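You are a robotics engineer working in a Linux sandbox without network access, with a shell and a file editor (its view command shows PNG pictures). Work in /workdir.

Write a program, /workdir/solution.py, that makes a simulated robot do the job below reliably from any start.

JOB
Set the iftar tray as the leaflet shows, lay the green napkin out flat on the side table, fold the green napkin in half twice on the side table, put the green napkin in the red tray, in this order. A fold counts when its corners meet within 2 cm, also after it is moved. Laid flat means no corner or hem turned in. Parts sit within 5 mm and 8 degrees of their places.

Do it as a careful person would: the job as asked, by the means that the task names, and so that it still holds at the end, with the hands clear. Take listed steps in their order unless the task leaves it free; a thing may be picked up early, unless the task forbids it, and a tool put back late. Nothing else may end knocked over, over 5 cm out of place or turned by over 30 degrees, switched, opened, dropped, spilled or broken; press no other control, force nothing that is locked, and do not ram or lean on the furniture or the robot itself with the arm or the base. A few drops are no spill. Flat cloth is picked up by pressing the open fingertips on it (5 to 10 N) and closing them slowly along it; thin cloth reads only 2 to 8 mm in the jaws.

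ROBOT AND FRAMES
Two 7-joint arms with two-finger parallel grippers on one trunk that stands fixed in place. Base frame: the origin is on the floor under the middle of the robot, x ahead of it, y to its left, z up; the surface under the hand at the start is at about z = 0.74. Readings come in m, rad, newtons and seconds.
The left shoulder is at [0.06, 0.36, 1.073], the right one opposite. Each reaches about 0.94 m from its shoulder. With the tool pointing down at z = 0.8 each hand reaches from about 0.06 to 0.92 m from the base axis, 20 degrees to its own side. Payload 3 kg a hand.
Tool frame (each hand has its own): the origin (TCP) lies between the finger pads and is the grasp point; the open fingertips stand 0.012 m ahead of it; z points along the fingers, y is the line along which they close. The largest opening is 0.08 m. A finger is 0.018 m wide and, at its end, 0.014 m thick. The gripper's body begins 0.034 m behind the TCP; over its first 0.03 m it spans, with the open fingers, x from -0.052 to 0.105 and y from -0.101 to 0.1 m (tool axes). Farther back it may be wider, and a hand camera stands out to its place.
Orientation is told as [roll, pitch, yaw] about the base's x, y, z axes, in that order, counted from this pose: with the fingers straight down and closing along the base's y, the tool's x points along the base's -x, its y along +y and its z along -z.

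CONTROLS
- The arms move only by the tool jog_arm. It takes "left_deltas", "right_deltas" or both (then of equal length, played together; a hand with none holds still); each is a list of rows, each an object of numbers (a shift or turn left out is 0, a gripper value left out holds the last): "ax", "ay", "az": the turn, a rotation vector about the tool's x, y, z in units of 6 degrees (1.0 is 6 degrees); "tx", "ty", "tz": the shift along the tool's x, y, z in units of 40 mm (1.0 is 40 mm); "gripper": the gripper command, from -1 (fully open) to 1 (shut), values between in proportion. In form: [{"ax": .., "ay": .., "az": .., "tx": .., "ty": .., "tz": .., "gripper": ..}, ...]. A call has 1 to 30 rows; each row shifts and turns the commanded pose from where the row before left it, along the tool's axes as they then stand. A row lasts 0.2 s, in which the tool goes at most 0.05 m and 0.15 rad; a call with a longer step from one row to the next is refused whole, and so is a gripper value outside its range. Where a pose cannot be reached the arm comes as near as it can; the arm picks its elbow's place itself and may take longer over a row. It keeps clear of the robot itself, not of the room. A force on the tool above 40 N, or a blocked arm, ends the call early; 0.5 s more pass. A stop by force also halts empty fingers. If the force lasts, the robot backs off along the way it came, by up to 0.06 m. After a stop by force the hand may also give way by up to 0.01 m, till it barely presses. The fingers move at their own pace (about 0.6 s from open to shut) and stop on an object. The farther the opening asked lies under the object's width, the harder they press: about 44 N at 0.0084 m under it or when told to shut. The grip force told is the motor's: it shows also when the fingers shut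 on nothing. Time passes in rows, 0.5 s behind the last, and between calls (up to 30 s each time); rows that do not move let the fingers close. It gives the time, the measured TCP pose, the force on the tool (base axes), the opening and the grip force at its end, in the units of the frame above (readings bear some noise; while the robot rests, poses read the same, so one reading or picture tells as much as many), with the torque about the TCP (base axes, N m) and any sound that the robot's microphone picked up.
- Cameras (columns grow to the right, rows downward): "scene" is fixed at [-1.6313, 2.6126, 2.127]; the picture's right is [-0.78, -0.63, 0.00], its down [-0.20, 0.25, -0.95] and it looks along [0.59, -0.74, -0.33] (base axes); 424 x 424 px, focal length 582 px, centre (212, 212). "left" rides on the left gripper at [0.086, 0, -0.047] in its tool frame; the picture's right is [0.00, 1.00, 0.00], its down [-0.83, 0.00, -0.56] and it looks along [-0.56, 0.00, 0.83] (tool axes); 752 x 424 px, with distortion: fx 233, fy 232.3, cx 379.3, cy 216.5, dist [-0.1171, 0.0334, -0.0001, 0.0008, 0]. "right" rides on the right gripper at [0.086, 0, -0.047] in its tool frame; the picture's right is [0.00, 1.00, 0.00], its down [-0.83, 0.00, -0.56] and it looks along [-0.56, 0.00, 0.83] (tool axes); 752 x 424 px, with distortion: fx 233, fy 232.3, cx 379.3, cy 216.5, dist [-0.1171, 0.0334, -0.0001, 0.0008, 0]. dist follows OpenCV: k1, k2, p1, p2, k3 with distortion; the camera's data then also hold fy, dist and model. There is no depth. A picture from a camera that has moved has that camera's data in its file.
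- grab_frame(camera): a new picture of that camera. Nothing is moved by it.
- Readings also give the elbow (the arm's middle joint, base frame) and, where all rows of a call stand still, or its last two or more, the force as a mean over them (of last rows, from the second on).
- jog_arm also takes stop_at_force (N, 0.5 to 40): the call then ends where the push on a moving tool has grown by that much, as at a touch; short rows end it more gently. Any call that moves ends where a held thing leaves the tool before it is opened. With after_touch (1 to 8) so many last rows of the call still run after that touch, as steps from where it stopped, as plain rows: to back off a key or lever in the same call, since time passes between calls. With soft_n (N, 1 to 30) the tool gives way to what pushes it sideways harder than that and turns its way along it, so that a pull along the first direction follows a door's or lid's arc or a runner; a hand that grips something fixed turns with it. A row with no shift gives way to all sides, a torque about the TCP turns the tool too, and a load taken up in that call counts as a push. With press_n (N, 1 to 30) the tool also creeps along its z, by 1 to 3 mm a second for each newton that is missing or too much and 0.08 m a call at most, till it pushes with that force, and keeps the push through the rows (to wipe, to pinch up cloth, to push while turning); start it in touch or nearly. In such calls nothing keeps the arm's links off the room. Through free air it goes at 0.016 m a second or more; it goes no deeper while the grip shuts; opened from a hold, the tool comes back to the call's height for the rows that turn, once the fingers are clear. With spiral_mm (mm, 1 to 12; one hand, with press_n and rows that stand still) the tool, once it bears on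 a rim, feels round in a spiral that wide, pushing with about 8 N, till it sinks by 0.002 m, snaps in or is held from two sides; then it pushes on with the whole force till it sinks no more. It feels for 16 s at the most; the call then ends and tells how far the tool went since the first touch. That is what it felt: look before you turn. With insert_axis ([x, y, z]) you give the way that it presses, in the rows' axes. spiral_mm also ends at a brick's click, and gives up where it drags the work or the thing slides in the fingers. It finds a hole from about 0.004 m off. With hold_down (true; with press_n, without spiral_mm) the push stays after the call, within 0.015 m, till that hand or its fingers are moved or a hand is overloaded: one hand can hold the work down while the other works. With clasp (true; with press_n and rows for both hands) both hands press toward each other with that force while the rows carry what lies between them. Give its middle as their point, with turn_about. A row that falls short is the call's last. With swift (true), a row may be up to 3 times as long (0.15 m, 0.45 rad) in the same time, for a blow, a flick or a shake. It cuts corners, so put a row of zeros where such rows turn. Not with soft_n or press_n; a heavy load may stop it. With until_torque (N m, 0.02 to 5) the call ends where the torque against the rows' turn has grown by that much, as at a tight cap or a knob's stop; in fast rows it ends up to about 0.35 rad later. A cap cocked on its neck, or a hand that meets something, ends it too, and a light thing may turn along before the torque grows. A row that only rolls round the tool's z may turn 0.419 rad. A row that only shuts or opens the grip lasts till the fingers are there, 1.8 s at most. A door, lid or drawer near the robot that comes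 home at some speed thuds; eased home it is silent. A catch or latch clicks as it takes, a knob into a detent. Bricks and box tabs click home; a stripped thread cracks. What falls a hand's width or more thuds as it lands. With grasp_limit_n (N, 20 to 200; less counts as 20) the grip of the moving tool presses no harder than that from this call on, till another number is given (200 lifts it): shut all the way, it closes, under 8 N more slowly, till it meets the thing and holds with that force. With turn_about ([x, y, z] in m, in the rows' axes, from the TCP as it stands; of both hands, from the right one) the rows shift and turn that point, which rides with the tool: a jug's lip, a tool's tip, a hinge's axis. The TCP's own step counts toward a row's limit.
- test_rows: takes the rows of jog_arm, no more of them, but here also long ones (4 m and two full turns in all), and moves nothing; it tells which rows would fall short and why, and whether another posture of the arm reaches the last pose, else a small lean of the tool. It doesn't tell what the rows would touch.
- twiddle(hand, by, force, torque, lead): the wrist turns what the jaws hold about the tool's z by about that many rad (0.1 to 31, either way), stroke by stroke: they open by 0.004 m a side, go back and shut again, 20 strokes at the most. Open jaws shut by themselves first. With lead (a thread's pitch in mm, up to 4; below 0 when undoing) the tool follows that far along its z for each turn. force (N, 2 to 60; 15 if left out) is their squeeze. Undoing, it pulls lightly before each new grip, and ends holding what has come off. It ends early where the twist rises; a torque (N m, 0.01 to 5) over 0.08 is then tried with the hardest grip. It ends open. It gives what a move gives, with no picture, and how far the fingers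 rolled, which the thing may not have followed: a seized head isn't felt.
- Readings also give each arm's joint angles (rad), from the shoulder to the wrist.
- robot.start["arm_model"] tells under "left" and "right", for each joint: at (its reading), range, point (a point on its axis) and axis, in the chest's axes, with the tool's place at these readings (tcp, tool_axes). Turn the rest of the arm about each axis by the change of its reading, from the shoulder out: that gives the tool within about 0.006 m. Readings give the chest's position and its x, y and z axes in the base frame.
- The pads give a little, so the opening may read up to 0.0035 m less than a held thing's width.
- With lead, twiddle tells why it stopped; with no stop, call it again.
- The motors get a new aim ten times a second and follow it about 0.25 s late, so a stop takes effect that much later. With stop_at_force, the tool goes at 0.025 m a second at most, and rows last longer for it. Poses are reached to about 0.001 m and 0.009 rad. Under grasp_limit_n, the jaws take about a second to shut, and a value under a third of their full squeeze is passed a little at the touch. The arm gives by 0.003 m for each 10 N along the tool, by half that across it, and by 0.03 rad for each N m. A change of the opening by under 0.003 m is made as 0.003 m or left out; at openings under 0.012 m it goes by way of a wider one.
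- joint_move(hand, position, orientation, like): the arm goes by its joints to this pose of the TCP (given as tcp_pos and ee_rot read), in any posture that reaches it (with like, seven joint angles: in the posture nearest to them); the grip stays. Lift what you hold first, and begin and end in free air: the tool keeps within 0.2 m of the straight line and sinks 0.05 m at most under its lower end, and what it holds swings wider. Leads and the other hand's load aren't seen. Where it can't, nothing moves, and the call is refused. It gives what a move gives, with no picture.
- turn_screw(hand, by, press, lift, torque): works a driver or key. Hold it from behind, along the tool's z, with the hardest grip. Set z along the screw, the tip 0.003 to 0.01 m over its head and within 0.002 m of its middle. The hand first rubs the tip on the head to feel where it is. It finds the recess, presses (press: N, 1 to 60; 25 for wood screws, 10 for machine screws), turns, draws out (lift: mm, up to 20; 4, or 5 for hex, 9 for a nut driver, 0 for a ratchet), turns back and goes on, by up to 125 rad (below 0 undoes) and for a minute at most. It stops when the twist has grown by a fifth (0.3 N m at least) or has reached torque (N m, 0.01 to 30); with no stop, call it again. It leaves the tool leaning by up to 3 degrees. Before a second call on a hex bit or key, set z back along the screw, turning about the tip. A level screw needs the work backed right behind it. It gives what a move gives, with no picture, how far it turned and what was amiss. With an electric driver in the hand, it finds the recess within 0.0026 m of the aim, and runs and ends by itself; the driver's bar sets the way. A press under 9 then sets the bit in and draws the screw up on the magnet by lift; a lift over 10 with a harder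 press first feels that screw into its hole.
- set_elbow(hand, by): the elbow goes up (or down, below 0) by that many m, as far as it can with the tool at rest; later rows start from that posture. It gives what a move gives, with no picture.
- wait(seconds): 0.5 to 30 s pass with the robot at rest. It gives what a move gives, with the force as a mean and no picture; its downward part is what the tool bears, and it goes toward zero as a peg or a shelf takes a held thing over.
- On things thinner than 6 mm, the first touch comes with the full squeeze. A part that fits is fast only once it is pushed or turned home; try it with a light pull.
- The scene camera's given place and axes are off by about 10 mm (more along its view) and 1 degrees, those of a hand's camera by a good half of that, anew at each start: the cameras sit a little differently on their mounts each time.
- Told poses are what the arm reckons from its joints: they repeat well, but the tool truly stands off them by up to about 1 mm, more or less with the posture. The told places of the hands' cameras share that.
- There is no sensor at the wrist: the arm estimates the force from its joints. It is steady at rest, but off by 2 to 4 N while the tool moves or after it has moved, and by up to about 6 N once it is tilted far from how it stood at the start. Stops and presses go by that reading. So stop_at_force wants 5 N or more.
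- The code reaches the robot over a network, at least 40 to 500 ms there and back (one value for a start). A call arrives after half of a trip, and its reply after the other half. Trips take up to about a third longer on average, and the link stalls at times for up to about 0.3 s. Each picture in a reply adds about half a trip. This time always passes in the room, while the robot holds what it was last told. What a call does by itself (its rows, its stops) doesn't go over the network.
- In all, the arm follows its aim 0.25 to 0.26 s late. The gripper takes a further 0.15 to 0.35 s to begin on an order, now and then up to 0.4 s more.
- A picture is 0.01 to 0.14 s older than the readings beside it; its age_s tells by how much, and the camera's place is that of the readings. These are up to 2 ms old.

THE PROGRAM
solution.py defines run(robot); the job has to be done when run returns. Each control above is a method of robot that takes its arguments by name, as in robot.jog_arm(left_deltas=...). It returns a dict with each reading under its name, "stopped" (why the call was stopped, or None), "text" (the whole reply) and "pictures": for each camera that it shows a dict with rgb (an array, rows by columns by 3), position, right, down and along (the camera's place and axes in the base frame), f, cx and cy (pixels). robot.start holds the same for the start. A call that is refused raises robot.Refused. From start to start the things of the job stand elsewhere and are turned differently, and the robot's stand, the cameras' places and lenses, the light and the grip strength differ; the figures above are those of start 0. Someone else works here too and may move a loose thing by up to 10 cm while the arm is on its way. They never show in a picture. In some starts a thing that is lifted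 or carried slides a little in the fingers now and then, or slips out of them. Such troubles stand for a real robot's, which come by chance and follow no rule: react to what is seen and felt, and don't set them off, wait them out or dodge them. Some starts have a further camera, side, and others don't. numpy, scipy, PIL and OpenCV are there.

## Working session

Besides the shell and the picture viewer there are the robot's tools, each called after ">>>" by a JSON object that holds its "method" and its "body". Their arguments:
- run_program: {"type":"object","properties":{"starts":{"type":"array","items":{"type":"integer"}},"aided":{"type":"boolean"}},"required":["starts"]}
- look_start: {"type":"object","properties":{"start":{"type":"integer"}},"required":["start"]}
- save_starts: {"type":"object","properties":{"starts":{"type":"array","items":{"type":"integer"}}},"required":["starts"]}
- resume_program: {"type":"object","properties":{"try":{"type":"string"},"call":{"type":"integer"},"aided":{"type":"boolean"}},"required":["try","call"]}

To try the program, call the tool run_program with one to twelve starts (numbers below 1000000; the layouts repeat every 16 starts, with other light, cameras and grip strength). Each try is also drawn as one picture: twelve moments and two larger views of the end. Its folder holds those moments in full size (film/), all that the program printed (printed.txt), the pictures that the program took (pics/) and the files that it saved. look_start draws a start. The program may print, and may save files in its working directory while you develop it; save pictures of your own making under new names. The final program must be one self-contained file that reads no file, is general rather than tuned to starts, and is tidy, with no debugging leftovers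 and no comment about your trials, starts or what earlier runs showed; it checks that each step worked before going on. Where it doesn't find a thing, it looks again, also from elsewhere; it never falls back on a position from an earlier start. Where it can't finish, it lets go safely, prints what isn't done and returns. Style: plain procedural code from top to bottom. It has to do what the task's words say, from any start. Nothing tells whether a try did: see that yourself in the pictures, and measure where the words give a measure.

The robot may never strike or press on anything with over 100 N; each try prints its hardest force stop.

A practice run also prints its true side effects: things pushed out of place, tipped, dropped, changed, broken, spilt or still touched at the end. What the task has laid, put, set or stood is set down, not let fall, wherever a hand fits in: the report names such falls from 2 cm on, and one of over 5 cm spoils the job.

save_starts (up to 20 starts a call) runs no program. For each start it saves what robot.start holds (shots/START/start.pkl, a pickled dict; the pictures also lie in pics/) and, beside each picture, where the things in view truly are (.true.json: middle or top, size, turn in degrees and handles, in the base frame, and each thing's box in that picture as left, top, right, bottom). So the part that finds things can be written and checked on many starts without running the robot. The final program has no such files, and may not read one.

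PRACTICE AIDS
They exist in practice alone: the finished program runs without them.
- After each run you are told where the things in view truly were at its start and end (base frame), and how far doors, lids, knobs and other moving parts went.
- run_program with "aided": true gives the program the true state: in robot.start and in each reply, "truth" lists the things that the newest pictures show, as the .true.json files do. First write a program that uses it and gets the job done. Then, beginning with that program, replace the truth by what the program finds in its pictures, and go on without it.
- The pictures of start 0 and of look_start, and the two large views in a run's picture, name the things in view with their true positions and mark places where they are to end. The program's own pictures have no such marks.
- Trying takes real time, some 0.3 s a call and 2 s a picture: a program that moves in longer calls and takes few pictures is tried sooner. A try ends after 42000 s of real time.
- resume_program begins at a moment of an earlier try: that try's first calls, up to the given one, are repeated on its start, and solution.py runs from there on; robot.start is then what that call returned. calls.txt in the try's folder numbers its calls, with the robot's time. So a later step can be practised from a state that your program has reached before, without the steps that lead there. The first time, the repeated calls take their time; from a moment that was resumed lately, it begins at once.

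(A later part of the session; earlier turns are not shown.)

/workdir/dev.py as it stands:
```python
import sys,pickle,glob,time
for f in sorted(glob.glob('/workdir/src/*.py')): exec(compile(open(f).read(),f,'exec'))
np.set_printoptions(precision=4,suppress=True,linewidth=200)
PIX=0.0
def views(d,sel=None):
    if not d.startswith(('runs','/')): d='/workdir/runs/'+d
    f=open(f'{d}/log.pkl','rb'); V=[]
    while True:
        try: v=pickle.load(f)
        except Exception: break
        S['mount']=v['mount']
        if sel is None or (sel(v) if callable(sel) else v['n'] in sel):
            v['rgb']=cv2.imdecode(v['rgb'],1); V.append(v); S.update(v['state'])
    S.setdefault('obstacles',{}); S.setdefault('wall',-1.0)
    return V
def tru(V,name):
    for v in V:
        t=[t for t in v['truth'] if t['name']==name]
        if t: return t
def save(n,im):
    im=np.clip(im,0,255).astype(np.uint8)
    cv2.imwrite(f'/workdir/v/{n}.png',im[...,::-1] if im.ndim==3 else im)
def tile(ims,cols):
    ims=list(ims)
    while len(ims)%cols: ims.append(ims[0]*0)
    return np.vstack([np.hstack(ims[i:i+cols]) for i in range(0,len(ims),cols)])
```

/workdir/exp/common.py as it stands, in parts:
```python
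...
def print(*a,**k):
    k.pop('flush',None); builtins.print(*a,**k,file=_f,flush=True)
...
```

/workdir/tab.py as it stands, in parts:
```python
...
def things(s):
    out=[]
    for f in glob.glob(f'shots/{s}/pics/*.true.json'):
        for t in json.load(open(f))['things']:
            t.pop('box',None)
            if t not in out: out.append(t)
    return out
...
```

```bash
cd /workdir && cat src/j_cloth.py
```

```text
# ---------------------------------------------------------------- handling cloth

PINCH_GAP = 0.04
PINCH_Z = TABLE_Z + TIP + 0.005
TOWARD_ROBOT = direction(180)
LEFTWARD = direction(90)
# Stances of a pair of hands: the yaw against their way and the pitch, of the left and of the right one.
FACING = ((90, -25), (-90, -20))
ALIKE = ((-90, 0), (-90, 0))
# Ways of drawing hanging cloth down onto the table: distance still to go, height, and the hands' roll.
FLAT_LAY = ((0.29, 0.32, 20), (0.25, 0.28, 20), (0.12, 0.13, 20), (0.03, 0.045, 20), (0.0, 0.03, 20))
HALF_LAY = ((0.23, 0.18, 25), (0.22, 0.15, 25), (0.18, 0.138, 25), (0.145, 0.128, 25), (0.1, 0.11, 25),
            (0.055, 0.08, 20), (0.02, 0.045, 12), (0.0, 0.028, 5))


def holds_cloth(hand):
    return 0.0011 < gap(hand) < 0.012


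def shut_on_cloth(hand):
    jog({hand: [{"gripper": grip_value(0.022)}, {"gripper": 1.0}, {}]}, grasp_limit_n=200)
    return holds_cloth(hand)


def pinch(poses):
    """Press the open fingertips on the cloth, close them along it and lift a little."""
    for hand, (place, axes) in poses.items():
        travel(hand, (place + 0.05 * UP, axes), 0.86, PINCH_GAP)
    follow({hand: [(place + rise * UP, axes) for rise in (0.012, 0.005, 0.0)] for hand, (place, axes) in poses.items()}, step=0.015)
    closing = [{"gripper": grip_value(opening)} for opening in (0.033, 0.026, 0.019, 0.012, 0.0)]
    jog({hand: [{}] * 4 + closing + [{}] for hand in poses}, press_n=7, grasp_limit_n=200)
    follow({hand: [(place + 0.02 * UP, axes)] for hand, (place, axes) in poses.items()}, step=0.007)
    require(all(holds_cloth(hand) for hand in poses), "the pinch took no cloth")


def rolled(axes, way, roll):
    """The axes with the wrist leaned along way."""
    return turn(np.cross(UP, at(way, 0)), roll) @ axes


def pair(middle, way, span, z, stance, roll=0.0):
    """Poses of both hands, span apart on a line across way."""
    return {hand: (at(middle - side * left_of(way) * span / 2, z), rolled(attitude(heading(way) + yaw, pitch), way, roll))
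            for hand, side, (yaw, pitch) in zip(HANDS, (1, -1), stance)}


def laying(end, span, stance, profile):
    """The steps of both hands along a profile, with less roll where an upright hand's wrist would have to bend back too far."""
    steps = []
    for back, height, most in profile:
        for roll in np.linspace(most, 0, 11):
            poses = pair(end - back * TOWARD_ROBOT, TOWARD_ROBOT, span, TABLE_Z + height, stance, roll)
            if stance == FACING or all(wrist_of(hand, *poses[hand])[2] > -17 for hand in HANDS):
                break
        steps.append(poses)
    return steps


def free_around(points):
    """How far these places on the table keep from its edges, the tray and the leaflet."""
    front, left = S["table"]
    beyond = np.vstack([np.abs(within(S["tray"], points)) - TRAY_HALF, np.abs(within(S["leaflet"], points) - [0, 0.1]) - [0.215, 0.1]])
    apart = np.linalg.norm(np.maximum(beyond, 0), axis=1) + np.minimum(beyond.max(1), 0)
    return min(points[:, 0].min() - front, left - points[:, 1].max(), apart.min())


def best_end(width, span, stance, profile):
    """Where beside the tray a lay of cloth of this width should end, to leave cloth and arms the most room."""
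    swept = np.array(list(itertools.product(np.linspace(0, profile[0][0] + 0.01, 7), np.linspace(-width / 2, width / 2, 7))))

    def room(end):
        steps = laying(end, span, stance, (profile[0], profile[-1])) + [pair(end + [0.05, 0], TOWARD_ROBOT, 0.24, PINCH_Z, ALIKE)]
        reach = min(reach_margin(hand, *poses[hand]) for poses in steps for hand in HANDS)
        return min(free_around(end + swept), reach + 0.015, 0.04) + 0.1 * reach - 0.05 * end[1]

    def passes_tray(end):
        low = np.linspace(profile[-1], np.add(profile[-1], (0.18, 0, 0)), 7)
        return all(clearance(*poses["right"], PINCH_GAP) > 0.012 for poses in laying(end, span + 0.04, stance, low))

    ends = sorted(plan_grid([0.25, S["tray"][1] + 0.2], [0.46, S["tray"][1] + 0.46], 0.0125).reshape(-1, 2), key=room, reverse=True)
    return next(filter(passes_tray, ends), ends[0])


def flat_end():
    return best_end(0.32, 0.267, FACING, FLAT_LAY)


def let_go(hand, opening, shift):
    """Open the fingers a little, draw them off the cloth by shift, and rise."""
    set_fingers(hand, opening)
    place, axes = pose(hand)
    follow({hand: [(place + at(shift, 0.03), axes), (place + at(shift, 0.05), axes), in_reach(hand, at(place, 0.96), axes)]}, step=0.025)


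# ---------------------------------------------------------------- spreading the napkin

HANGING = np.array([0.5, 0.18])       # where both hands can work on the napkin in the air
HANGING_Z = 1.36


def grips_on(napkin):
    """Poses in which the right hand can pinch the napkin near a corner, with both fingertips well on the cloth."""
    for corner, diagonal in corners_of(napkin):
        for (along, inward), side in itertools.product(((0.06, 0.03), (0.06, 0.06), (0.09, 0.03), (0.09, 0.06)), (1, -1)):
            hem, across = direction(diagonal - 45 * side), direction(diagonal + 45 * side)
            xy = corner + (along - 0.003) * hem + (inward - 0.003) * across
            tips = xy + np.outer([-0.027, 0.027], hem)
            if min(depth_in(napkin, tip) for tip in tips) > 0.014 and free_around(tips) > 0.025:
                poses = ((at(xy, PINCH_Z), attitude(heading(across) + more, pitch)) for pitch in (0, -12, 12, -22, 22) for more in (0, 180))
                yield from itertools.islice((p for p in poses if reach_margin("right", *p) > 0.005 and clearance(*p, PINCH_GAP) > 0.008), 1)


def lift_napkin(napkin, skip):
    """Pinch the napkin with the right hand and hold it high."""
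    grips = list(itertools.islice(grips_on(napkin), 6))
    require(grips, "there is no room to pinch the napkin")
    place, axes = grips[skip % len(grips)]
    park("left")
    pinch({"right": (place, axes)})
    clear = place[:2] + 0.4 * (napkin["middle"] - place[:2])
    follow({"right": [in_reach("right", at(clear, 0.95), axes), in_reach("right", at(clear, 1.15), attitude(60, -30)),
                      (at(HANGING, 1.28), attitude(60, -45)), (at(HANGING, 1.55), attitude(60, -70))]})
    require(holds_cloth("right"), "the napkin slipped out")


def fingers_up(twist, pitch=-160):
    return axes_of([twist, *angles_of("left", attitude(-110, pitch))[1:]])


def take_lowest_corner():
    """Take the hanging napkin's lowest corner with the left hand, and let it hang from that."""
    beside, below = at(HANGING + [0.06, 0.2], 1.2), at(HANGING + [0.05, 0.045], 1.165)
    follow({"left": [(beside + [-0.05, 0.1, 0], attitude(-110, -50)), (beside, attitude(-110, -100))]}, opening=MAX_GAP)
    views = [look("left")]
    for twist in (-170, -110, -50, 10):
        move("left", below + 0.07 * at(unit(fingers_up(twist)[:2, 0]), 0), fingers_up(twist))
        views.append(look("left"))
    found = lowest_tip(views, pose("right")[0] + [0.02, 0.02, 0])
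    require(found and found[0][2] < 1.3, "no corner of the napkin hangs free")
    tip, way, plane = found
    twist = min(range(-140, 40, 3), key=lambda a: abs(fingers_up(a)[:2, 1] @ direction(plane)))
    follow({"left": [(tip - 0.045 * UP, fingers_up(twist)), (tip + 0.02 * way, fingers_up(twist))]}, step=0.03)
    require(shut_on_cloth("left"), "the left hand missed the corner")
    level = pose("right")[1]
    follow({"left": [(at(HANGING + [0, 0.12], 1.27), fingers_up(twist, -90)), (at(HANGING + [0, 0.12], 1.33), attitude(RELEASE))],
            "right": [(at(HANGING - [0, 0.06], 1.43), level), (at(HANGING - [0, 0.13], 1.33), level)]}, step=0.03)
    set_fingers("right", MAX_GAP)
    follow({"right": [(at(HANGING - [0, 0.3], 1.33), level), (at(HANGING + [0.03, -0.25], 1.1), attitude(100, -60)), WATCHING]})


RELEASE = 10
WATCHING = at(HANGING + [0.03, -0.2], 1.12), attitude(100, -65)


def turn_and_watch(yaws):
    """Turn the hanging napkin before the right camera. Gives the views as if the camera had gone round it."""
    views = []
    for yaw in yaws:
        follow({"left": [(at(HANGING, HANGING_Z), attitude(yaw))] * (3 if views else 10)})
        view = look("right")
        clear_pixels(view)
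        back = turn(UP, -angles_of("left", pose("left")[1])[0])
        views.append(dict(view, tool=(back @ (view["tool"][0] - pose("left")[0]), back @ view["tool"][1])))
    return views


def take_side_corner():
    """Take a corner next to the one that the left hand holds with the right hand."""
    for _ in range(2):
        worth, corner, wing = wing_in(turn_and_watch(range(-205, 71, 25)))
        if worth < 0.8:
            continue
        curl = -np.sign(left_of(wing) @ corner[:2])
        twist = curl * (180 - heading(wing)) % 360
        if not 10 < twist < 160:
            continue
        yaw = -80 + curl * (twist - 10)
        follow({"left": [(at(HANGING, HANGING_Z), attitude(yaw))] * 8})
        place = pose("left")[0] + turn(UP, yaw) @ (corner + 0.015 * wing - 0.016 * unit(corner))
        axes = attitude(100, -100)
        move("right", place - 0.08 * at(direction(100), 0), axes, opening=0.05)
        move("right", place, axes, step=0.02)
        if shut_on_cloth("right"):
            return
        follow({"right": [(place - 0.08 * at(direction(100), 0), axes), WATCHING]}, opening=MAX_GAP)
    require(False, "no side corner of the napkin could be taken")


def lay_flat():
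    """Stretch the hem between the two hands, and draw the napkin down onto the table behind it."""
    (top, axes), low = pose("left"), pose("right")[0]
    span, yaw = np.linalg.norm(top - low), angles_of("left", axes)[0]
    steps, end = [], flat_end()
    for part in np.linspace(0, 1, 7)[1:]:
        middle = (1 - part) * (top + low) / 2 + part * np.array([0.54, end[1], 1.14])
        half = unit((1 - part) * unit(top - low) + [0, part, 0]) * span / 2
        steps.append({"left": (middle + half, axes_of([yaw + part * (-90 - yaw), -25 * part, 0])),
                      "right": (middle - half, attitude(100 - 10 * part, -100 + 80 * part))})
    follow(by_hand(steps))
    require(all(holds_cloth(hand) for hand in HANDS), "a corner slipped out")
    follow(by_hand(laying(end, span, FACING, FLAT_LAY)), step=0.023)
    jog({hand: [{"gripper": grip_value(0.06)}] for hand in HANDS})
    follow(by_hand(laying(end, span + 0.05, FACING, ((-0.015, 0.06, 20), (-0.015, 0.08, 20), (0.05, 0.14, 0), (0.05, 0.24, 0)))), step=0.03)


def trail_down(hand):
    """Lay the napkin that hangs from this hand on the table, its lowest corner trailing, and let it go."""
    axes = attitude(-60 if hand == "left" else 60)
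    way = direction(200)
    end = flat_end() - [0, 0.04]
    if pose(hand)[0][2] > 0.95:
        profile = ((0.3, 1.17), (0.3, 1.12), (0.16, 0.92), (0.04, 0.79), (0.0, 0.768))
        follow({hand: [in_reach(hand, at(end - back * way, z), axes) for back, z in profile]}, step=0.04)
    else:
        move(hand, at(pose(hand)[0], 0.775), step=0.025)
    let_go(hand, 0.06, 0.015 * way)


def spread(napkin, skip):
    lift_napkin(napkin, skip)
    take_lowest_corner()
    take_side_corner()
    lay_flat()


# ---------------------------------------------------------------- folding the napkin, and putting it in the tray

def fold_line(napkin, ends, way):
    """Middle, way and span for a pair of hands on the napkin's middle line, the left hand near ends[0]."""
    left, right = (halfway(napkin, xy, way) for xy in ends)
    return (left + right) / 2, left_of(unit(left - right)), np.linalg.norm(left - right)


def fold_once(napkin):
    """Pinch the middle line, lift it till both halves hang together, and lay them down."""
    edge, way, width = edge_toward(napkin, TOWARD_ROBOT)
    middle, way, span = fold_line(napkin, edge - way * width / 2 + np.outer([-0.12, 0.12], left_of(way)), way)
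    end = best_end(0.31, span, ALIKE, HALF_LAY)
    pinch(pair(middle, way, span, PINCH_Z, ALIKE))
    follow(by_hand([pair(middle, way, span, 0.92, ALIKE, 10)] + laying(end, span, ALIKE, HALF_LAY)), step=0.023)
    require(all(holds_cloth(hand) for hand in HANDS), "the fold slipped out")


CARRY = [0, 0.053, 0.08, 0.045, 0.0]


def fold_again():
    """Carry the left hand's end of the folded edge in an arc over the napkin, to where the right hand let go of the other."""
    middle, radius = (pose("left")[0] + pose("right")[0]) / 2, np.linalg.norm(pose("left")[0] - pose("right")[0]) / 2
    let_go("right", 0.02, 0.004 * TOWARD_ROBOT)
    park("right")
    path = []
    for angle in range(10, 181, 10):
        rise = np.interp(angle, [0, 30, 80, 140, 180], CARRY)
        path.append((middle + at(np.sqrt(radius ** 2 - rise ** 2) * direction(90 - angle), rise), attitude(90 - angle)))
    follow({"left": path}, step=0.02)
    let_go("left", 0.02, 0.004 * TOWARD_ROBOT)


OVERHANG = 0.03


def slide_over_edge(napkin):
    """Press the fingertips on the folded napkin and slide it till the crease of its second fold juts over the table's edge."""
    edge, outward, width = edge_toward(napkin, LEFTWARD)
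    start = edge - outward * width / 2
    goal = np.array([np.clip(start[0], 0.45, 0.55), S["table"][1] + OVERHANG - width / 2])
    path = [(at(start + part * (goal - start), PINCH_Z), attitude(-45 + part * (90 - heading(outward)))) for part in np.linspace(0, 1, 16)]
    travel("left", (path[0][0] + 0.05 * UP, path[0][1]), 0.86, PINCH_GAP)
    move("left", *path[0], step=0.015)
    require(not jog({"left": [{}] * 5 + [row_between(a, b) for a, b in zip(path, path[1:])]}, press_n=7), "the napkin did not slide")
    let_go("left", PINCH_GAP, (0, 0))


def take_crease():
    """Raise the jutting crease on one finger, take all its layers by their faces, and lift the napkin till it hangs."""
    x = pose("left")[0][0]

    def beside(out, z, roll=75):
        return np.array([x, S["table"][1] + out, z]), rolled(attitude(0), LEFTWARD, roll)

    follow({"left": [beside(0.06, 0.85)]}, opening=0.07)
    follow({"left": [beside(0.06, 0.733), beside(0.009, 0.733), beside(0.011, 0.772)]}, step=0.015)
    jog({"left": [{"gripper": grip_value(opening)} for opening in (0.055, 0.04)]})
    require(shut_on_cloth("left"), "the fingers missed the crease")
    follow({"left": [beside(0.0, 0.82, 50), beside(-0.04, 0.87, 20), beside(-0.08, 0.92, 0)]}, step=0.024)


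def draw_into_tray():
    """Draw the hanging napkin along the table, which keeps its layers together, and over the rim into the tray's free end."""
    way = min((direction(S["tray"][2] + more) for more in (0, 90, 180)), key=lambda w: w[1])
    middle, start = placed(S["tray"], FREE_END - [0, 0.003]), pose("left")[0][:2]
    places = [at(start + part * (middle - 0.2 * way - start), z) for part, z in ((0.15, 0.885), (0.35, 0.868), (0.55, 0.85), (0.75, 0.82), (1, 0.805))]
    places += [at(middle + along * way, z) for along, z in ((-0.08, 0.805), (-0.03, 0.785), (0.03, 0.775), (0.048, 0.774))]
    follow({"left": [in_reach("left", place, rolled(attitude(heading(way) + 90), way, 15)) for place in places]}, step=0.02)
    let_go("left", 0.02, 0.012 * way)


def free_the_hands():
    """After a step on the napkin broke off: put down what is held, and take both hands away."""
    holding = [hand for hand in HANDS if holds_cloth(hand)]
    if len(holding) == 2 and pose("left")[0][2] < 0.95:
        attempt(follow, {hand: [(at(pose(hand)[0], 0.78), pose(hand)[1])] for hand in HANDS}, step=0.025)
        holding = []
    empty = [hand for hand in HANDS if hand not in holding[:1]]
    for hand in empty:
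        if pose(hand)[0][2] < 0.765:
            attempt(move, hand, at(pose(hand)[0], 0.77), step=0.015)
        set_fingers(hand, 0.05)
    attempt(follow, {hand: [(pose(hand)[0] - 0.06 * pose(hand)[1][:, 2], pose(hand)[1])] for hand in empty})
    for hand in empty:
        attempt(park, hand)
    for hand in holding[:1]:
        attempt(trail_down, hand)


def see_to_napkin(done):
    """Look at the napkin and do what comes next with it, till it lies folded in the tray."""
    middle, heaps = flat_end() + [0.13, -0.05], 0
    for _ in range(16):
        try:
            park("right")
            park("left")
            napkin = see_napkin("left", middle)
            middle = napkin["middle"]
            if "flat" in done and lies_as(napkin, 0.156, 0.156, 0.016):
                done.add("folded")
                if (np.abs(within(S["tray"], napkin["outline"])) < TRAY_HALF).all():
                    done.add("in tray")
                    return
                draw_into_tray(napkin)
            elif lies_as(napkin, NAPKIN + 0.002, NAPKIN + 0.002, 0.012):
                done.add("flat")
                fold_once(napkin)
                fold_again()
            else:
                done.discard("folded")
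                heaps += 1
                spread(napkin, heaps - 1)
        except (RuntimeError, S["robot"].Refused) as trouble:
            print(f"With the napkin: {trouble}.")
            free_the_hands()
```

```bash
cd /workdir && cat exp/e5.py; ls exp; cat tab.py
```

```text
import os
def within_reach(hand, place, axes):
    outward = unit(at(place - SHOULDER[hand], 0))
    options=[turn(np.cross(outward, UP), lean) @ axes for lean in sorted(range(-45,46,3),key=abs)]
    return next((a for a in options if reach_margin(hand, place, a) > 0), axes)
def P(h,p,A): p=np.array(p,float); return (p,within_reach(h,p,A))
def pinch(h,xy,yaw,w,how,n=7):
    A=attitude(-80+wrap(yaw+80,180))
    follow({h:[P(h,at(xy,0.80),A)]},opening=w)
    follow({h:[P(h,at(xy,0.756),A)]},step=0.02)
    if how=='fast': jog({h:[{}]*4+[{'gripper':1},{}]},press_n=n)
    if how=='limit': jog({h:[{}]*4+[{'gripper':1},{}]},press_n=n,grasp_limit_n=40)
    if how=='steps': jog({h:[{}]*4+[{'gripper':grip_value(o)} for o in np.arange(w-0.006,0.005,-0.006)]+[{'gripper':1},{}]},press_n=n)
    z=pose(h)[0][2]
    return z
def cloth(start):
    h='left'; tb=tr('side table')[0]['top']; Y=tb[1]+0.61-0.225; X=0.5
    C,N=nap(); c=C[3,:2]; d=unit(N[:2]-c)
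    move('right',[0.45,Y-0.55,1.0],attitude(60))
    move(h,at(c,0.95))
    pinch(h,c+0.025*d,heading(d)+90,0.04,'steps'); rep(h)
    A=pose(h)[1]; A2=turn(UP,180-heading(d))@A
    follow({h:[P(h,at(pose(h)[0]+[-0.03,0.05,0],0.95),A),P(h,[0.4,Y,1.18],A2)]+[P(h,[x,Y,z],A2) for x,z in((0.42,1.14),(0.62,0.92),(0.75,0.8),(0.8,0.762))]},step=0.035); rep(h,'laid')
    set_fingers(h,0.04); move(h,pose(h)[0]+[0,0,0.1]); move(h,[0.55,Y,0.95]); look(h); nap()
    how,n={4:('fast',7),20:('limit',7),1:('steps',7),17:('fast',10)}[start]
    for mode,a,b,w in [('diag',.012,0,.03),('diag',.02,0,.02),('perp',.02,0,.02),('hem',.012,.012,.03),('hem',.02,.01,.024),('diag',.005,0,.03),('perp',.013,0,.016),('diag',.025,0,.04)]:
        C=np.array(tr('green napkin')[0]['own_corners']); c=C[1,:2]; d=unit(C[3,:2]-c)
        if mode=='hem': u=direction(heading(d)+45); xy=c+a*u+b*direction(heading(d)-45); yaw=heading(u)+90
        else: xy=c+a*d; yaw=heading(d)+(90 if mode=='diag' else 0)
        z=pinch(h,xy,yaw,w,how,n); g=gap(h)
        move(h,at(xy+0.02*d,0.8),step=0.02); look(h,'test'); k=np.array(tr('green napkin')[0]['own_corners'][1])-pose(h)[0]
        print('TEST',how,n,mode,a,b,w,'z',z,'gap',g,gap(h),S['reading']['left_finger_force'],'corner out/side/z',np.round([-k[:2]@d,k[:2]@[-d[1],d[0]],k[2]],3),end=' ')
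        move(h,at(xy,0.757),step=0.02); set_fingers(h,w); move(h,at(xy,0.83)); r=S['robot'].grab_frame(camera=h); _truth(r)
        print('after',np.round(np.array(tr('green napkin')[0]['own_corners'][1])-at(c,0.74),3))
def info(n):
    for t in tr(n): print('   ',n,t['centre'],t['yaw'],t['tilt'],'in tray',np.round(within(S['tray'],t['centre'][:2]),4))
def carry(n,p,A,w,q,B,w2,hover=0.02,zc=0.88,limit=25):
    h='right'; p=np.array(p); q=np.array(q)
    follow({h:[(at(p-0.06*A[:,2],max(zc,p[2]+0.06)),A),(p-0.045*A[:,2],A)]},opening=w); look(h,'over '+n)
    move(h,p,A,step=0.02); rep(h,'down'); set_fingers(h,0,grasp_limit_n=limit); rep(h,'shut')
    follow({h:[(at(p,zc),A),(at(q,zc),B),(q+[0,0,hover],B)]}); look(h,'hover '+n); rep(h); info(n)
    move(h,q,B,step=0.007); rep(h,'set'); set_fingers(h,w2); follow({h:[(q-0.06*B[:,2],B),(at(q-0.06*B[:,2],max(zc,q[2]+0.06)),B)]},step=0.03); look(h,'after '+n); info(n)
def tray(start):
    h='right'; T=[t for t in tr('red tray') if 'centre' in t][0]; note_tray(np.r_[T['centre'][:2],T['yaw']])
    L=tr('iftar tray leaflet')[0]; note_leaflet(np.r_[placed(np.r_[L['centre'][:2],L['yaw']],[0,-0.096]),L['yaw']])
    park('left'); note_tray(calibrate(h)); F=S['tray']; G=placed(F,GLASS_RING); B=placed(F,BOWL_RING)
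    c=lambda n:np.array(tr(n)[0]['centre']); A=attitude(90)
    move(h,at(pose(h)[0],0.98))
    if start==2:
        carry('steel coaster',c('steel coaster')+[0,0,0.007],A,0.08,at(G,0.744+0.015),A,0.075)
        carry('tea glass',c('tea glass')+[0,0,0.034],A,0.08,at(G,0.747+0.078),A,0.075,0.03,0.92)
        carry('glass cover',c('glass cover')+[0,0,0.012],A,0.04,at(G,0.835+0.023),A,0.04,0.02,0.9)
        move(h,[0.45,-0.4,0.95]); o=direction(F[2]+180); R=attitude(F[2]-90)
        carry('date bowl',at(c('date bowl')[:2]+0.039*o,0.75+0.026),R,0.03,at(B+0.039*o,0.744+0.026),R,0.02,0.02,0.92)
    else:
        g=tr('tea glass')[0]; hd=g['yaw']+90; E=placed(F,[0,-0.03])
        carry('tea glass',c('tea glass')+[0,0,0.006],attitude(hd),0.08,at(E,0.744+0.0265+0.006),attitude(hd),0.078,0.02,0.86)
        g=tr('tea glass')[0]; hd=g['yaw']+90; ax=unit(at(direction(hd),0.057)); A=attitude(hd,55); R=turn(np.cross(ax,UP),86.7)
        carry('tea glass',c('tea glass')+ax*0.03,A,0.08,at(E+direction(hd)*0.05,0.744+0.074),R@A,0.078,0.02,0.88)
    keep('s')
def main(robot):
    start=int(os.getcwd().split('start')[-1])
    if start in (2,36): tray(start)
    else: cloth(start)
    if start==36:
        move('right',[0.45,-0.3,1.0],attitude(90,-45)); move('left',[0.45,0.08,1.0],attitude(70)); look('right','hand')
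common.py
e1.py
e10.py
e11.py
e12.py
e13.py
e14.py
e15.py
e16.py
e17.py
e18.py
e19.py
e2.py
e20.py
e3.py
e4.py
e5.py
e6.py
e7.py
e8.py
e9.py
import json,glob,pickle,numpy as np
def things(s):
    out=[]
    for f in glob.glob(f'shots/{s}/pics/*.true.json'):
        for t in json.load(open(f))['things']:
            t.pop('box',None)
            if t not in out: out.append(t)
    return out
if __name__=='__main__':
  for n in ['red tray','tea glass','steel coaster','glass cover','date bowl','wooden board','iftar tray leaflet','side table']:
    print(n)
    for s in range(18):
        for t in things(s):
            if t['name']==n and (n!='red tray' or 'centre' in t): print('  ',s,t.get('centre',t.get('top')),t['size'] if s<2 or n=='side table' else '',t['yaw'],t.get('tilt'))
  print(set(t['name'] for s in range(20) for t in things(s)))
```

```bash
cd /workdir && python3 - <<'E'
from tab import *
for s in range(16):
    T=things(s)
    print(s, ' | '.join(f"{t['name'].split()[-1][:5]} {np.round(t['centre'],3).tolist()} {t['yaw']:.0f}/{t.get('tilt',0):.0f}" for t in T if 'centre' in t and t['name'] in ('red tray','tea glass','steel coaster','glass cover','date bowl','date','wooden board')))
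for t in things(0):
    if t['name'] in ('red tray','tea glass','steel coaster','glass cover','date bowl','date','wooden board'): print(t)
E
ls runs/005_start0 runs/007_start2; cat sheet.py zoom.py
```

```text
0 tray [0.552, -0.247, 0.748] -87/0 | coast [0.555, -0.552, 0.758] -90/0 | glass [0.762, -0.505, 0.766] -89/87 | cover [0.661, -0.447, 0.766] -91/0 | bowl [0.495, -0.474, 0.762] -90/0 | date [0.35, -0.45, 0.749] 60/180 | date [0.393, -0.556, 0.759] -13/0 | date [0.491, -0.623, 0.749] 180/180 | board [0.53, -0.51, 0.745] -90/0
1 tray [0.529, -0.245, 0.748] -99/0 | coast [0.523, -0.606, 0.755] 19/15 | glass [0.67, -0.584, 0.794] -171/0 | cover [0.64, -0.466, 0.766] -90/0 | bowl [0.539, -0.449, 0.762] 81/0 | date [0.387, -0.608, 0.753] 82/27 | date [0.45, -0.442, 0.759] 133/0 | date [0.412, -0.56, 0.759] 8/0 | board [0.53, -0.51, 0.745] -90/0
2 tray [0.491, -0.283, 0.748] 102/0 | coast [0.521, -0.588, 0.758] -90/0 | glass [0.643, -0.659, 0.784] -54/0 | cover [0.606, -0.502, 0.766] -90/0 | bowl [0.461, -0.51, 0.762] -90/0 | date [0.361, -0.479, 0.759] -97/0 | date [0.315, -0.603, 0.749] 70/180 | date [0.44, -0.61, 0.759] -28/0 | board [0.496, -0.546, 0.745] -90/0
3 tray [0.422, -0.032, 0.748] 81/0 | coast [0.473, -0.321, 0.758] -86/0 | glass [0.585, -0.429, 0.784] 171/0 | cover [0.567, -0.225, 0.766] -114/0 | bowl [0.366, -0.252, 0.762] -86/0 | date [0.482, -0.234, 0.759] -19/0 | board [0.446, -0.281, 0.745] -86/0
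4 tray [0.424, -0.219, 0.748] -97/0 | coast [0.376, -0.582, 0.758] 56/0 | glass [0.663, -0.561, 0.767] -85/87 | cover [0.543, -0.46, 0.766] -90/0 | bowl [0.398, -0.469, 0.762] -90/0 | date [0.294, -0.461, 0.759] -115/0 | date [0.449, -0.606, 0.749] 149/90 | date [0.479, -0.473, 0.759] 92/0 | board [0.433, -0.504, 0.745] -90/0
5 tray [0.45, -0.042, 0.748] -88/0 | coast [0.444, -0.369, 0.758] -22/0 | glass [0.675, -0.387, 0.784] 54/0 | cover [0.561, -0.3, 0.766] -125/0 | bowl [0.389, -0.271, 0.762] -88/0 | date [0.371, -0.348, 0.759] -80/0 | date [0.274, -0.237, 0.759] 17/0 | date [0.29, -0.389, 0.759] -37/0 | board [0.425, -0.305, 0.745] -88/0
6 tray [0.49, -0.126, 0.748] 171/0 | coast [0.455, -0.452, 0.758] -90/0 | glass [0.549, -0.493, 0.794] 101/0 | cover [0.557, -0.357, 0.766] -63/0 | bowl [0.284, -0.314, 0.76] 87/15 | date [0.379, -0.453, 0.759] -9/0 | date [0.36, -0.513, 0.749] -130/90 | date [0.284, -0.423, 0.759] 14/0 | board [0.43, -0.41, 0.745] -90/0
7 tray [0.411, -0.118, 0.748] 91/0 | coast [0.45, -0.431, 0.758] -92/0 | glass [0.535, -0.434, 0.794] -92/0 | cover [0.589, -0.327, 0.763] -159/22 | bowl [0.426, -0.34, 0.762] 2/0 | date [0.342, -0.369, 0.759] -143/0 | date [0.386, -0.431, 0.759] 66/0 | date [0.286, -0.462, 0.759] 92/0 | board [0.426, -0.388, 0.745] -92/0
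8 tray [0.537, -0.228, 0.748] 118/0 | coast [0.549, -0.602, 0.756] 141/16 | glass [0.761, -0.572, 0.767] -96/87 | cover [0.635, -0.462, 0.766] -88/0 | bowl [0.533, -0.478, 0.762] 122/0 | date [0.435, -0.446, 0.759] 55/0 | date [0.349, -0.554, 0.749] 52/180 | date [0.444, -0.562, 0.759] 6/0 | board [0.526, -0.51, 0.745] -88/0
9 tray [0.464, 0.047, 0.748] -85/0 | coast [0.437, -0.306, 0.755] 102/15 | glass [0.65, -0.343, 0.767] 63/87 | cover [0.593, -0.177, 0.763] 58/19 | bowl [0.325, -0.202, 0.762] 91/0 | date [0.484, -0.164, 0.759] -14/0 | date [0.285, -0.126, 0.759] 85/0 | date [0.296, -0.326, 0.749] -22/180 | board [0.43, -0.21, 0.745] -90/0
10 tray [0.423, -0.036, 0.748] -91/0 | coast [0.408, -0.377, 0.758] -175/0 | glass [0.661, -0.382, 0.766] -92/87 | cover [0.599, -0.25, 0.762] 20/18 | bowl [0.398, -0.269, 0.762] -92/0 | date [0.275, -0.247, 0.754] -30/42 | date [0.325, -0.249, 0.759] -90/0 | date [0.338, -0.371, 0.759] 86/0 | board [0.432, -0.306, 0.745] -92/0
11 tray [0.448, -0.175, 0.748] -76/0 | coast [0.458, -0.521, 0.758] 47/0 | glass [0.664, -0.573, 0.767] -109/87 | cover [0.54, -0.416, 0.766] -90/0 | bowl [0.395, -0.424, 0.762] -90/0 | date [0.317, -0.574, 0.749] 21/180 | date [0.468, -0.438, 0.759] -91/0 | date [0.37, -0.564, 0.749] -49/90 | board [0.43, -0.46, 0.745] -90/0
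12 tray [0.42, -0.087, 0.748] -101/0 | coast [0.424, -0.436, 0.758] 74/0 | glass [0.56, -0.418, 0.794] -53/0 | cover [0.555, -0.305, 0.766] 87/0 | bowl [0.405, -0.322, 0.762] -94/0 | date [0.483, -0.323, 0.759] -158/0 | date [0.296, -0.291, 0.759] 99/0 | date [0.364, -0.406, 0.759] -115/0 | board [0.438, -0.361, 0.745] -94/0
13 tray [0.542, -0.252, 0.748] -103/0 | coast [0.549, -0.569, 0.758] 94/0 | glass [0.775, -0.566, 0.767] -96/87 | cover [0.655, -0.454, 0.766] 57/0 | bowl [0.495, -0.474, 0.762] -90/0 | date [0.395, -0.453, 0.759] 132/0 | date [0.457, -0.583, 0.759] -96/0 | date [0.405, -0.591, 0.759] -169/0 | board [0.53, -0.51, 0.745] -90/0
14 tray [0.447, -0.12, 0.748] 80/0 | coast [0.417, -0.474, 0.758] 15/0 | glass [0.58, -0.568, 0.767] -167/87 | cover [0.542, -0.32, 0.766] -70/0 | bowl [0.443, -0.34, 0.762] -87/0 | date [0.339, -0.339, 0.759] -17/0 | date [0.344, -0.387, 0.759] 45/0 | board [0.429, -0.398, 0.745] -93/0
15 tray [0.434, -0.162, 0.748] -91/0 | coast [0.456, -0.497, 0.758] -114/0 | glass [0.562, -0.529, 0.784] -168/0 | cover [0.565, -0.384, 0.766] 6/0 | bowl [0.405, -0.377, 0.762] -92/0 | date [0.392, -0.511, 0.749] 21/90 | date [0.482, -0.37, 0.759] 81/0 | board [0.439, -0.414, 0.745] -92/0
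{'name': 'red tray', 'centre': [0.552, -0.247, 0.748], 'size': [0.22, 0.32, 0.016], 'yaw': -87.0, 'tilt': 0, 'foot_top_z': [0.74, 0.756]}
{'name': 'steel coaster', 'centre': [0.555, -0.552, 0.758], 'size': [0.06, 0.058, 0.016], 'yaw': -90.0, 'tilt': 0, 'foot_top_z': [0.75, 0.766]}
{'name': 'tea glass', 'centre': [0.762, -0.505, 0.766], 'size': [0.058, 0.057, 0.088], 'yaw': -89.0, 'tilt': 87, 'foot_top_z': [0.727, 0.806]}
{'name': 'glass cover', 'centre': [0.661, -0.447, 0.766], 'size': [0.062, 0.062, 0.033], 'yaw': -91.0, 'tilt': 0, 'foot_top_z': [0.75, 0.783]}
{'name': 'date bowl', 'centre': [0.495, -0.474, 0.762], 'size': [0.084, 0.082, 0.025], 'yaw': -90.0, 'tilt': 0, 'foot_top_z': [0.75, 0.775]}
{'name': 'date', 'centre': [0.35, -0.45, 0.749], 'size': [0.036, 0.018, 0.017], 'yaw': 60.0, 'tilt': 180, 'foot_top_z': [0.74, 0.757]}
{'name': 'date', 'centre': [0.393, -0.556, 0.759], 'size': [0.036, 0.018, 0.017], 'yaw': -13.0, 'tilt': 0, 'foot_top_z': [0.75, 0.767]}
{'name': 'date', 'centre': [0.491, -0.623, 0.749], 'size': [0.036, 0.018, 0.017], 'yaw': 180.0, 'tilt': 180, 'foot_top_z': [0.74, 0.757]}
{'name': 'red tray', 'top': [0.498, -0.249, 0.744], 'size': [0.2, 0.196], 'yaw': -87.0}
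{'name': 'wooden board', 'centre': [0.53, -0.51, 0.745], 'size': [0.17, 0.3, 0.01], 'yaw': -90.0, 'tilt': 0, 'foot_top_z': [0.74, 0.75]}
runs/005_start0:
calls.txt
film
film.png
log.pkl
log.txt
pics
printed.txt
s.pkl
solution.py

runs/007_start2:
calls.txt
film
film.png
log.pkl
log.txt
pics
printed.txt
s.pkl
solution.py
from dev import *
# sheet.py run cols scale [n n n | a-b]  -> v/a.png
d,cols,sc=sys.argv[1],int(sys.argv[2]),float(sys.argv[3])
sel=[]
for a in sys.argv[4:]: sel+=list(range(int(a.split('-')[0]),int(a.split('-')[-1])+1))
ims=[]
for v in views(d,sel or None):
    im=cv2.resize(v['rgb'][::-1,::-1],None,fx=sc,fy=sc,interpolation=cv2.INTER_AREA)
    cv2.putText(im,f"{v['n']} {v['hand'][0]}",(5,18),0,0.6,(255,255,0),2); ims.append(im)
save('a',tile(ims,cols))
from dev import *
# zoom.py run cols scale [pics]: crops below the fingers
d,cols,sc=sys.argv[1],int(sys.argv[2]),float(sys.argv[3]); sel=[]
for a in sys.argv[4:]: sel+=list(range(int(a.split('-')[0]),int(a.split('-')[-1])+1))
ims=[]
for r in d.split(','):
  for v in views(r,sel or None):
    im=cv2.resize(cv2.convertScaleAbs(v['rgb'][::-1,::-1][0:340,183:563],alpha=1.3),None,fx=sc,fy=sc,interpolation=cv2.INTER_AREA)
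    cv2.putText(im,f"{v['n']} {v['hand'][0]}",(5,18),0,0.6,(255,255,0),2); ims.append(im)
save('a',tile(ims,cols))
```

```bash
cd /workdir && python3 - <<'E'
from dev import *
V=views('005_start0',[2])
im=V[0]['rgb']
print(im.shape)
save('a',cv2.resize(im,None,fx=2,fy=2,interpolation=cv2.INTER_CUBIC))
E
ls v pics | head -40
```

```text
(424, 752, 3)
pics:

v:
a.png
m0.png
m1.png
m2.png
m3.png
```

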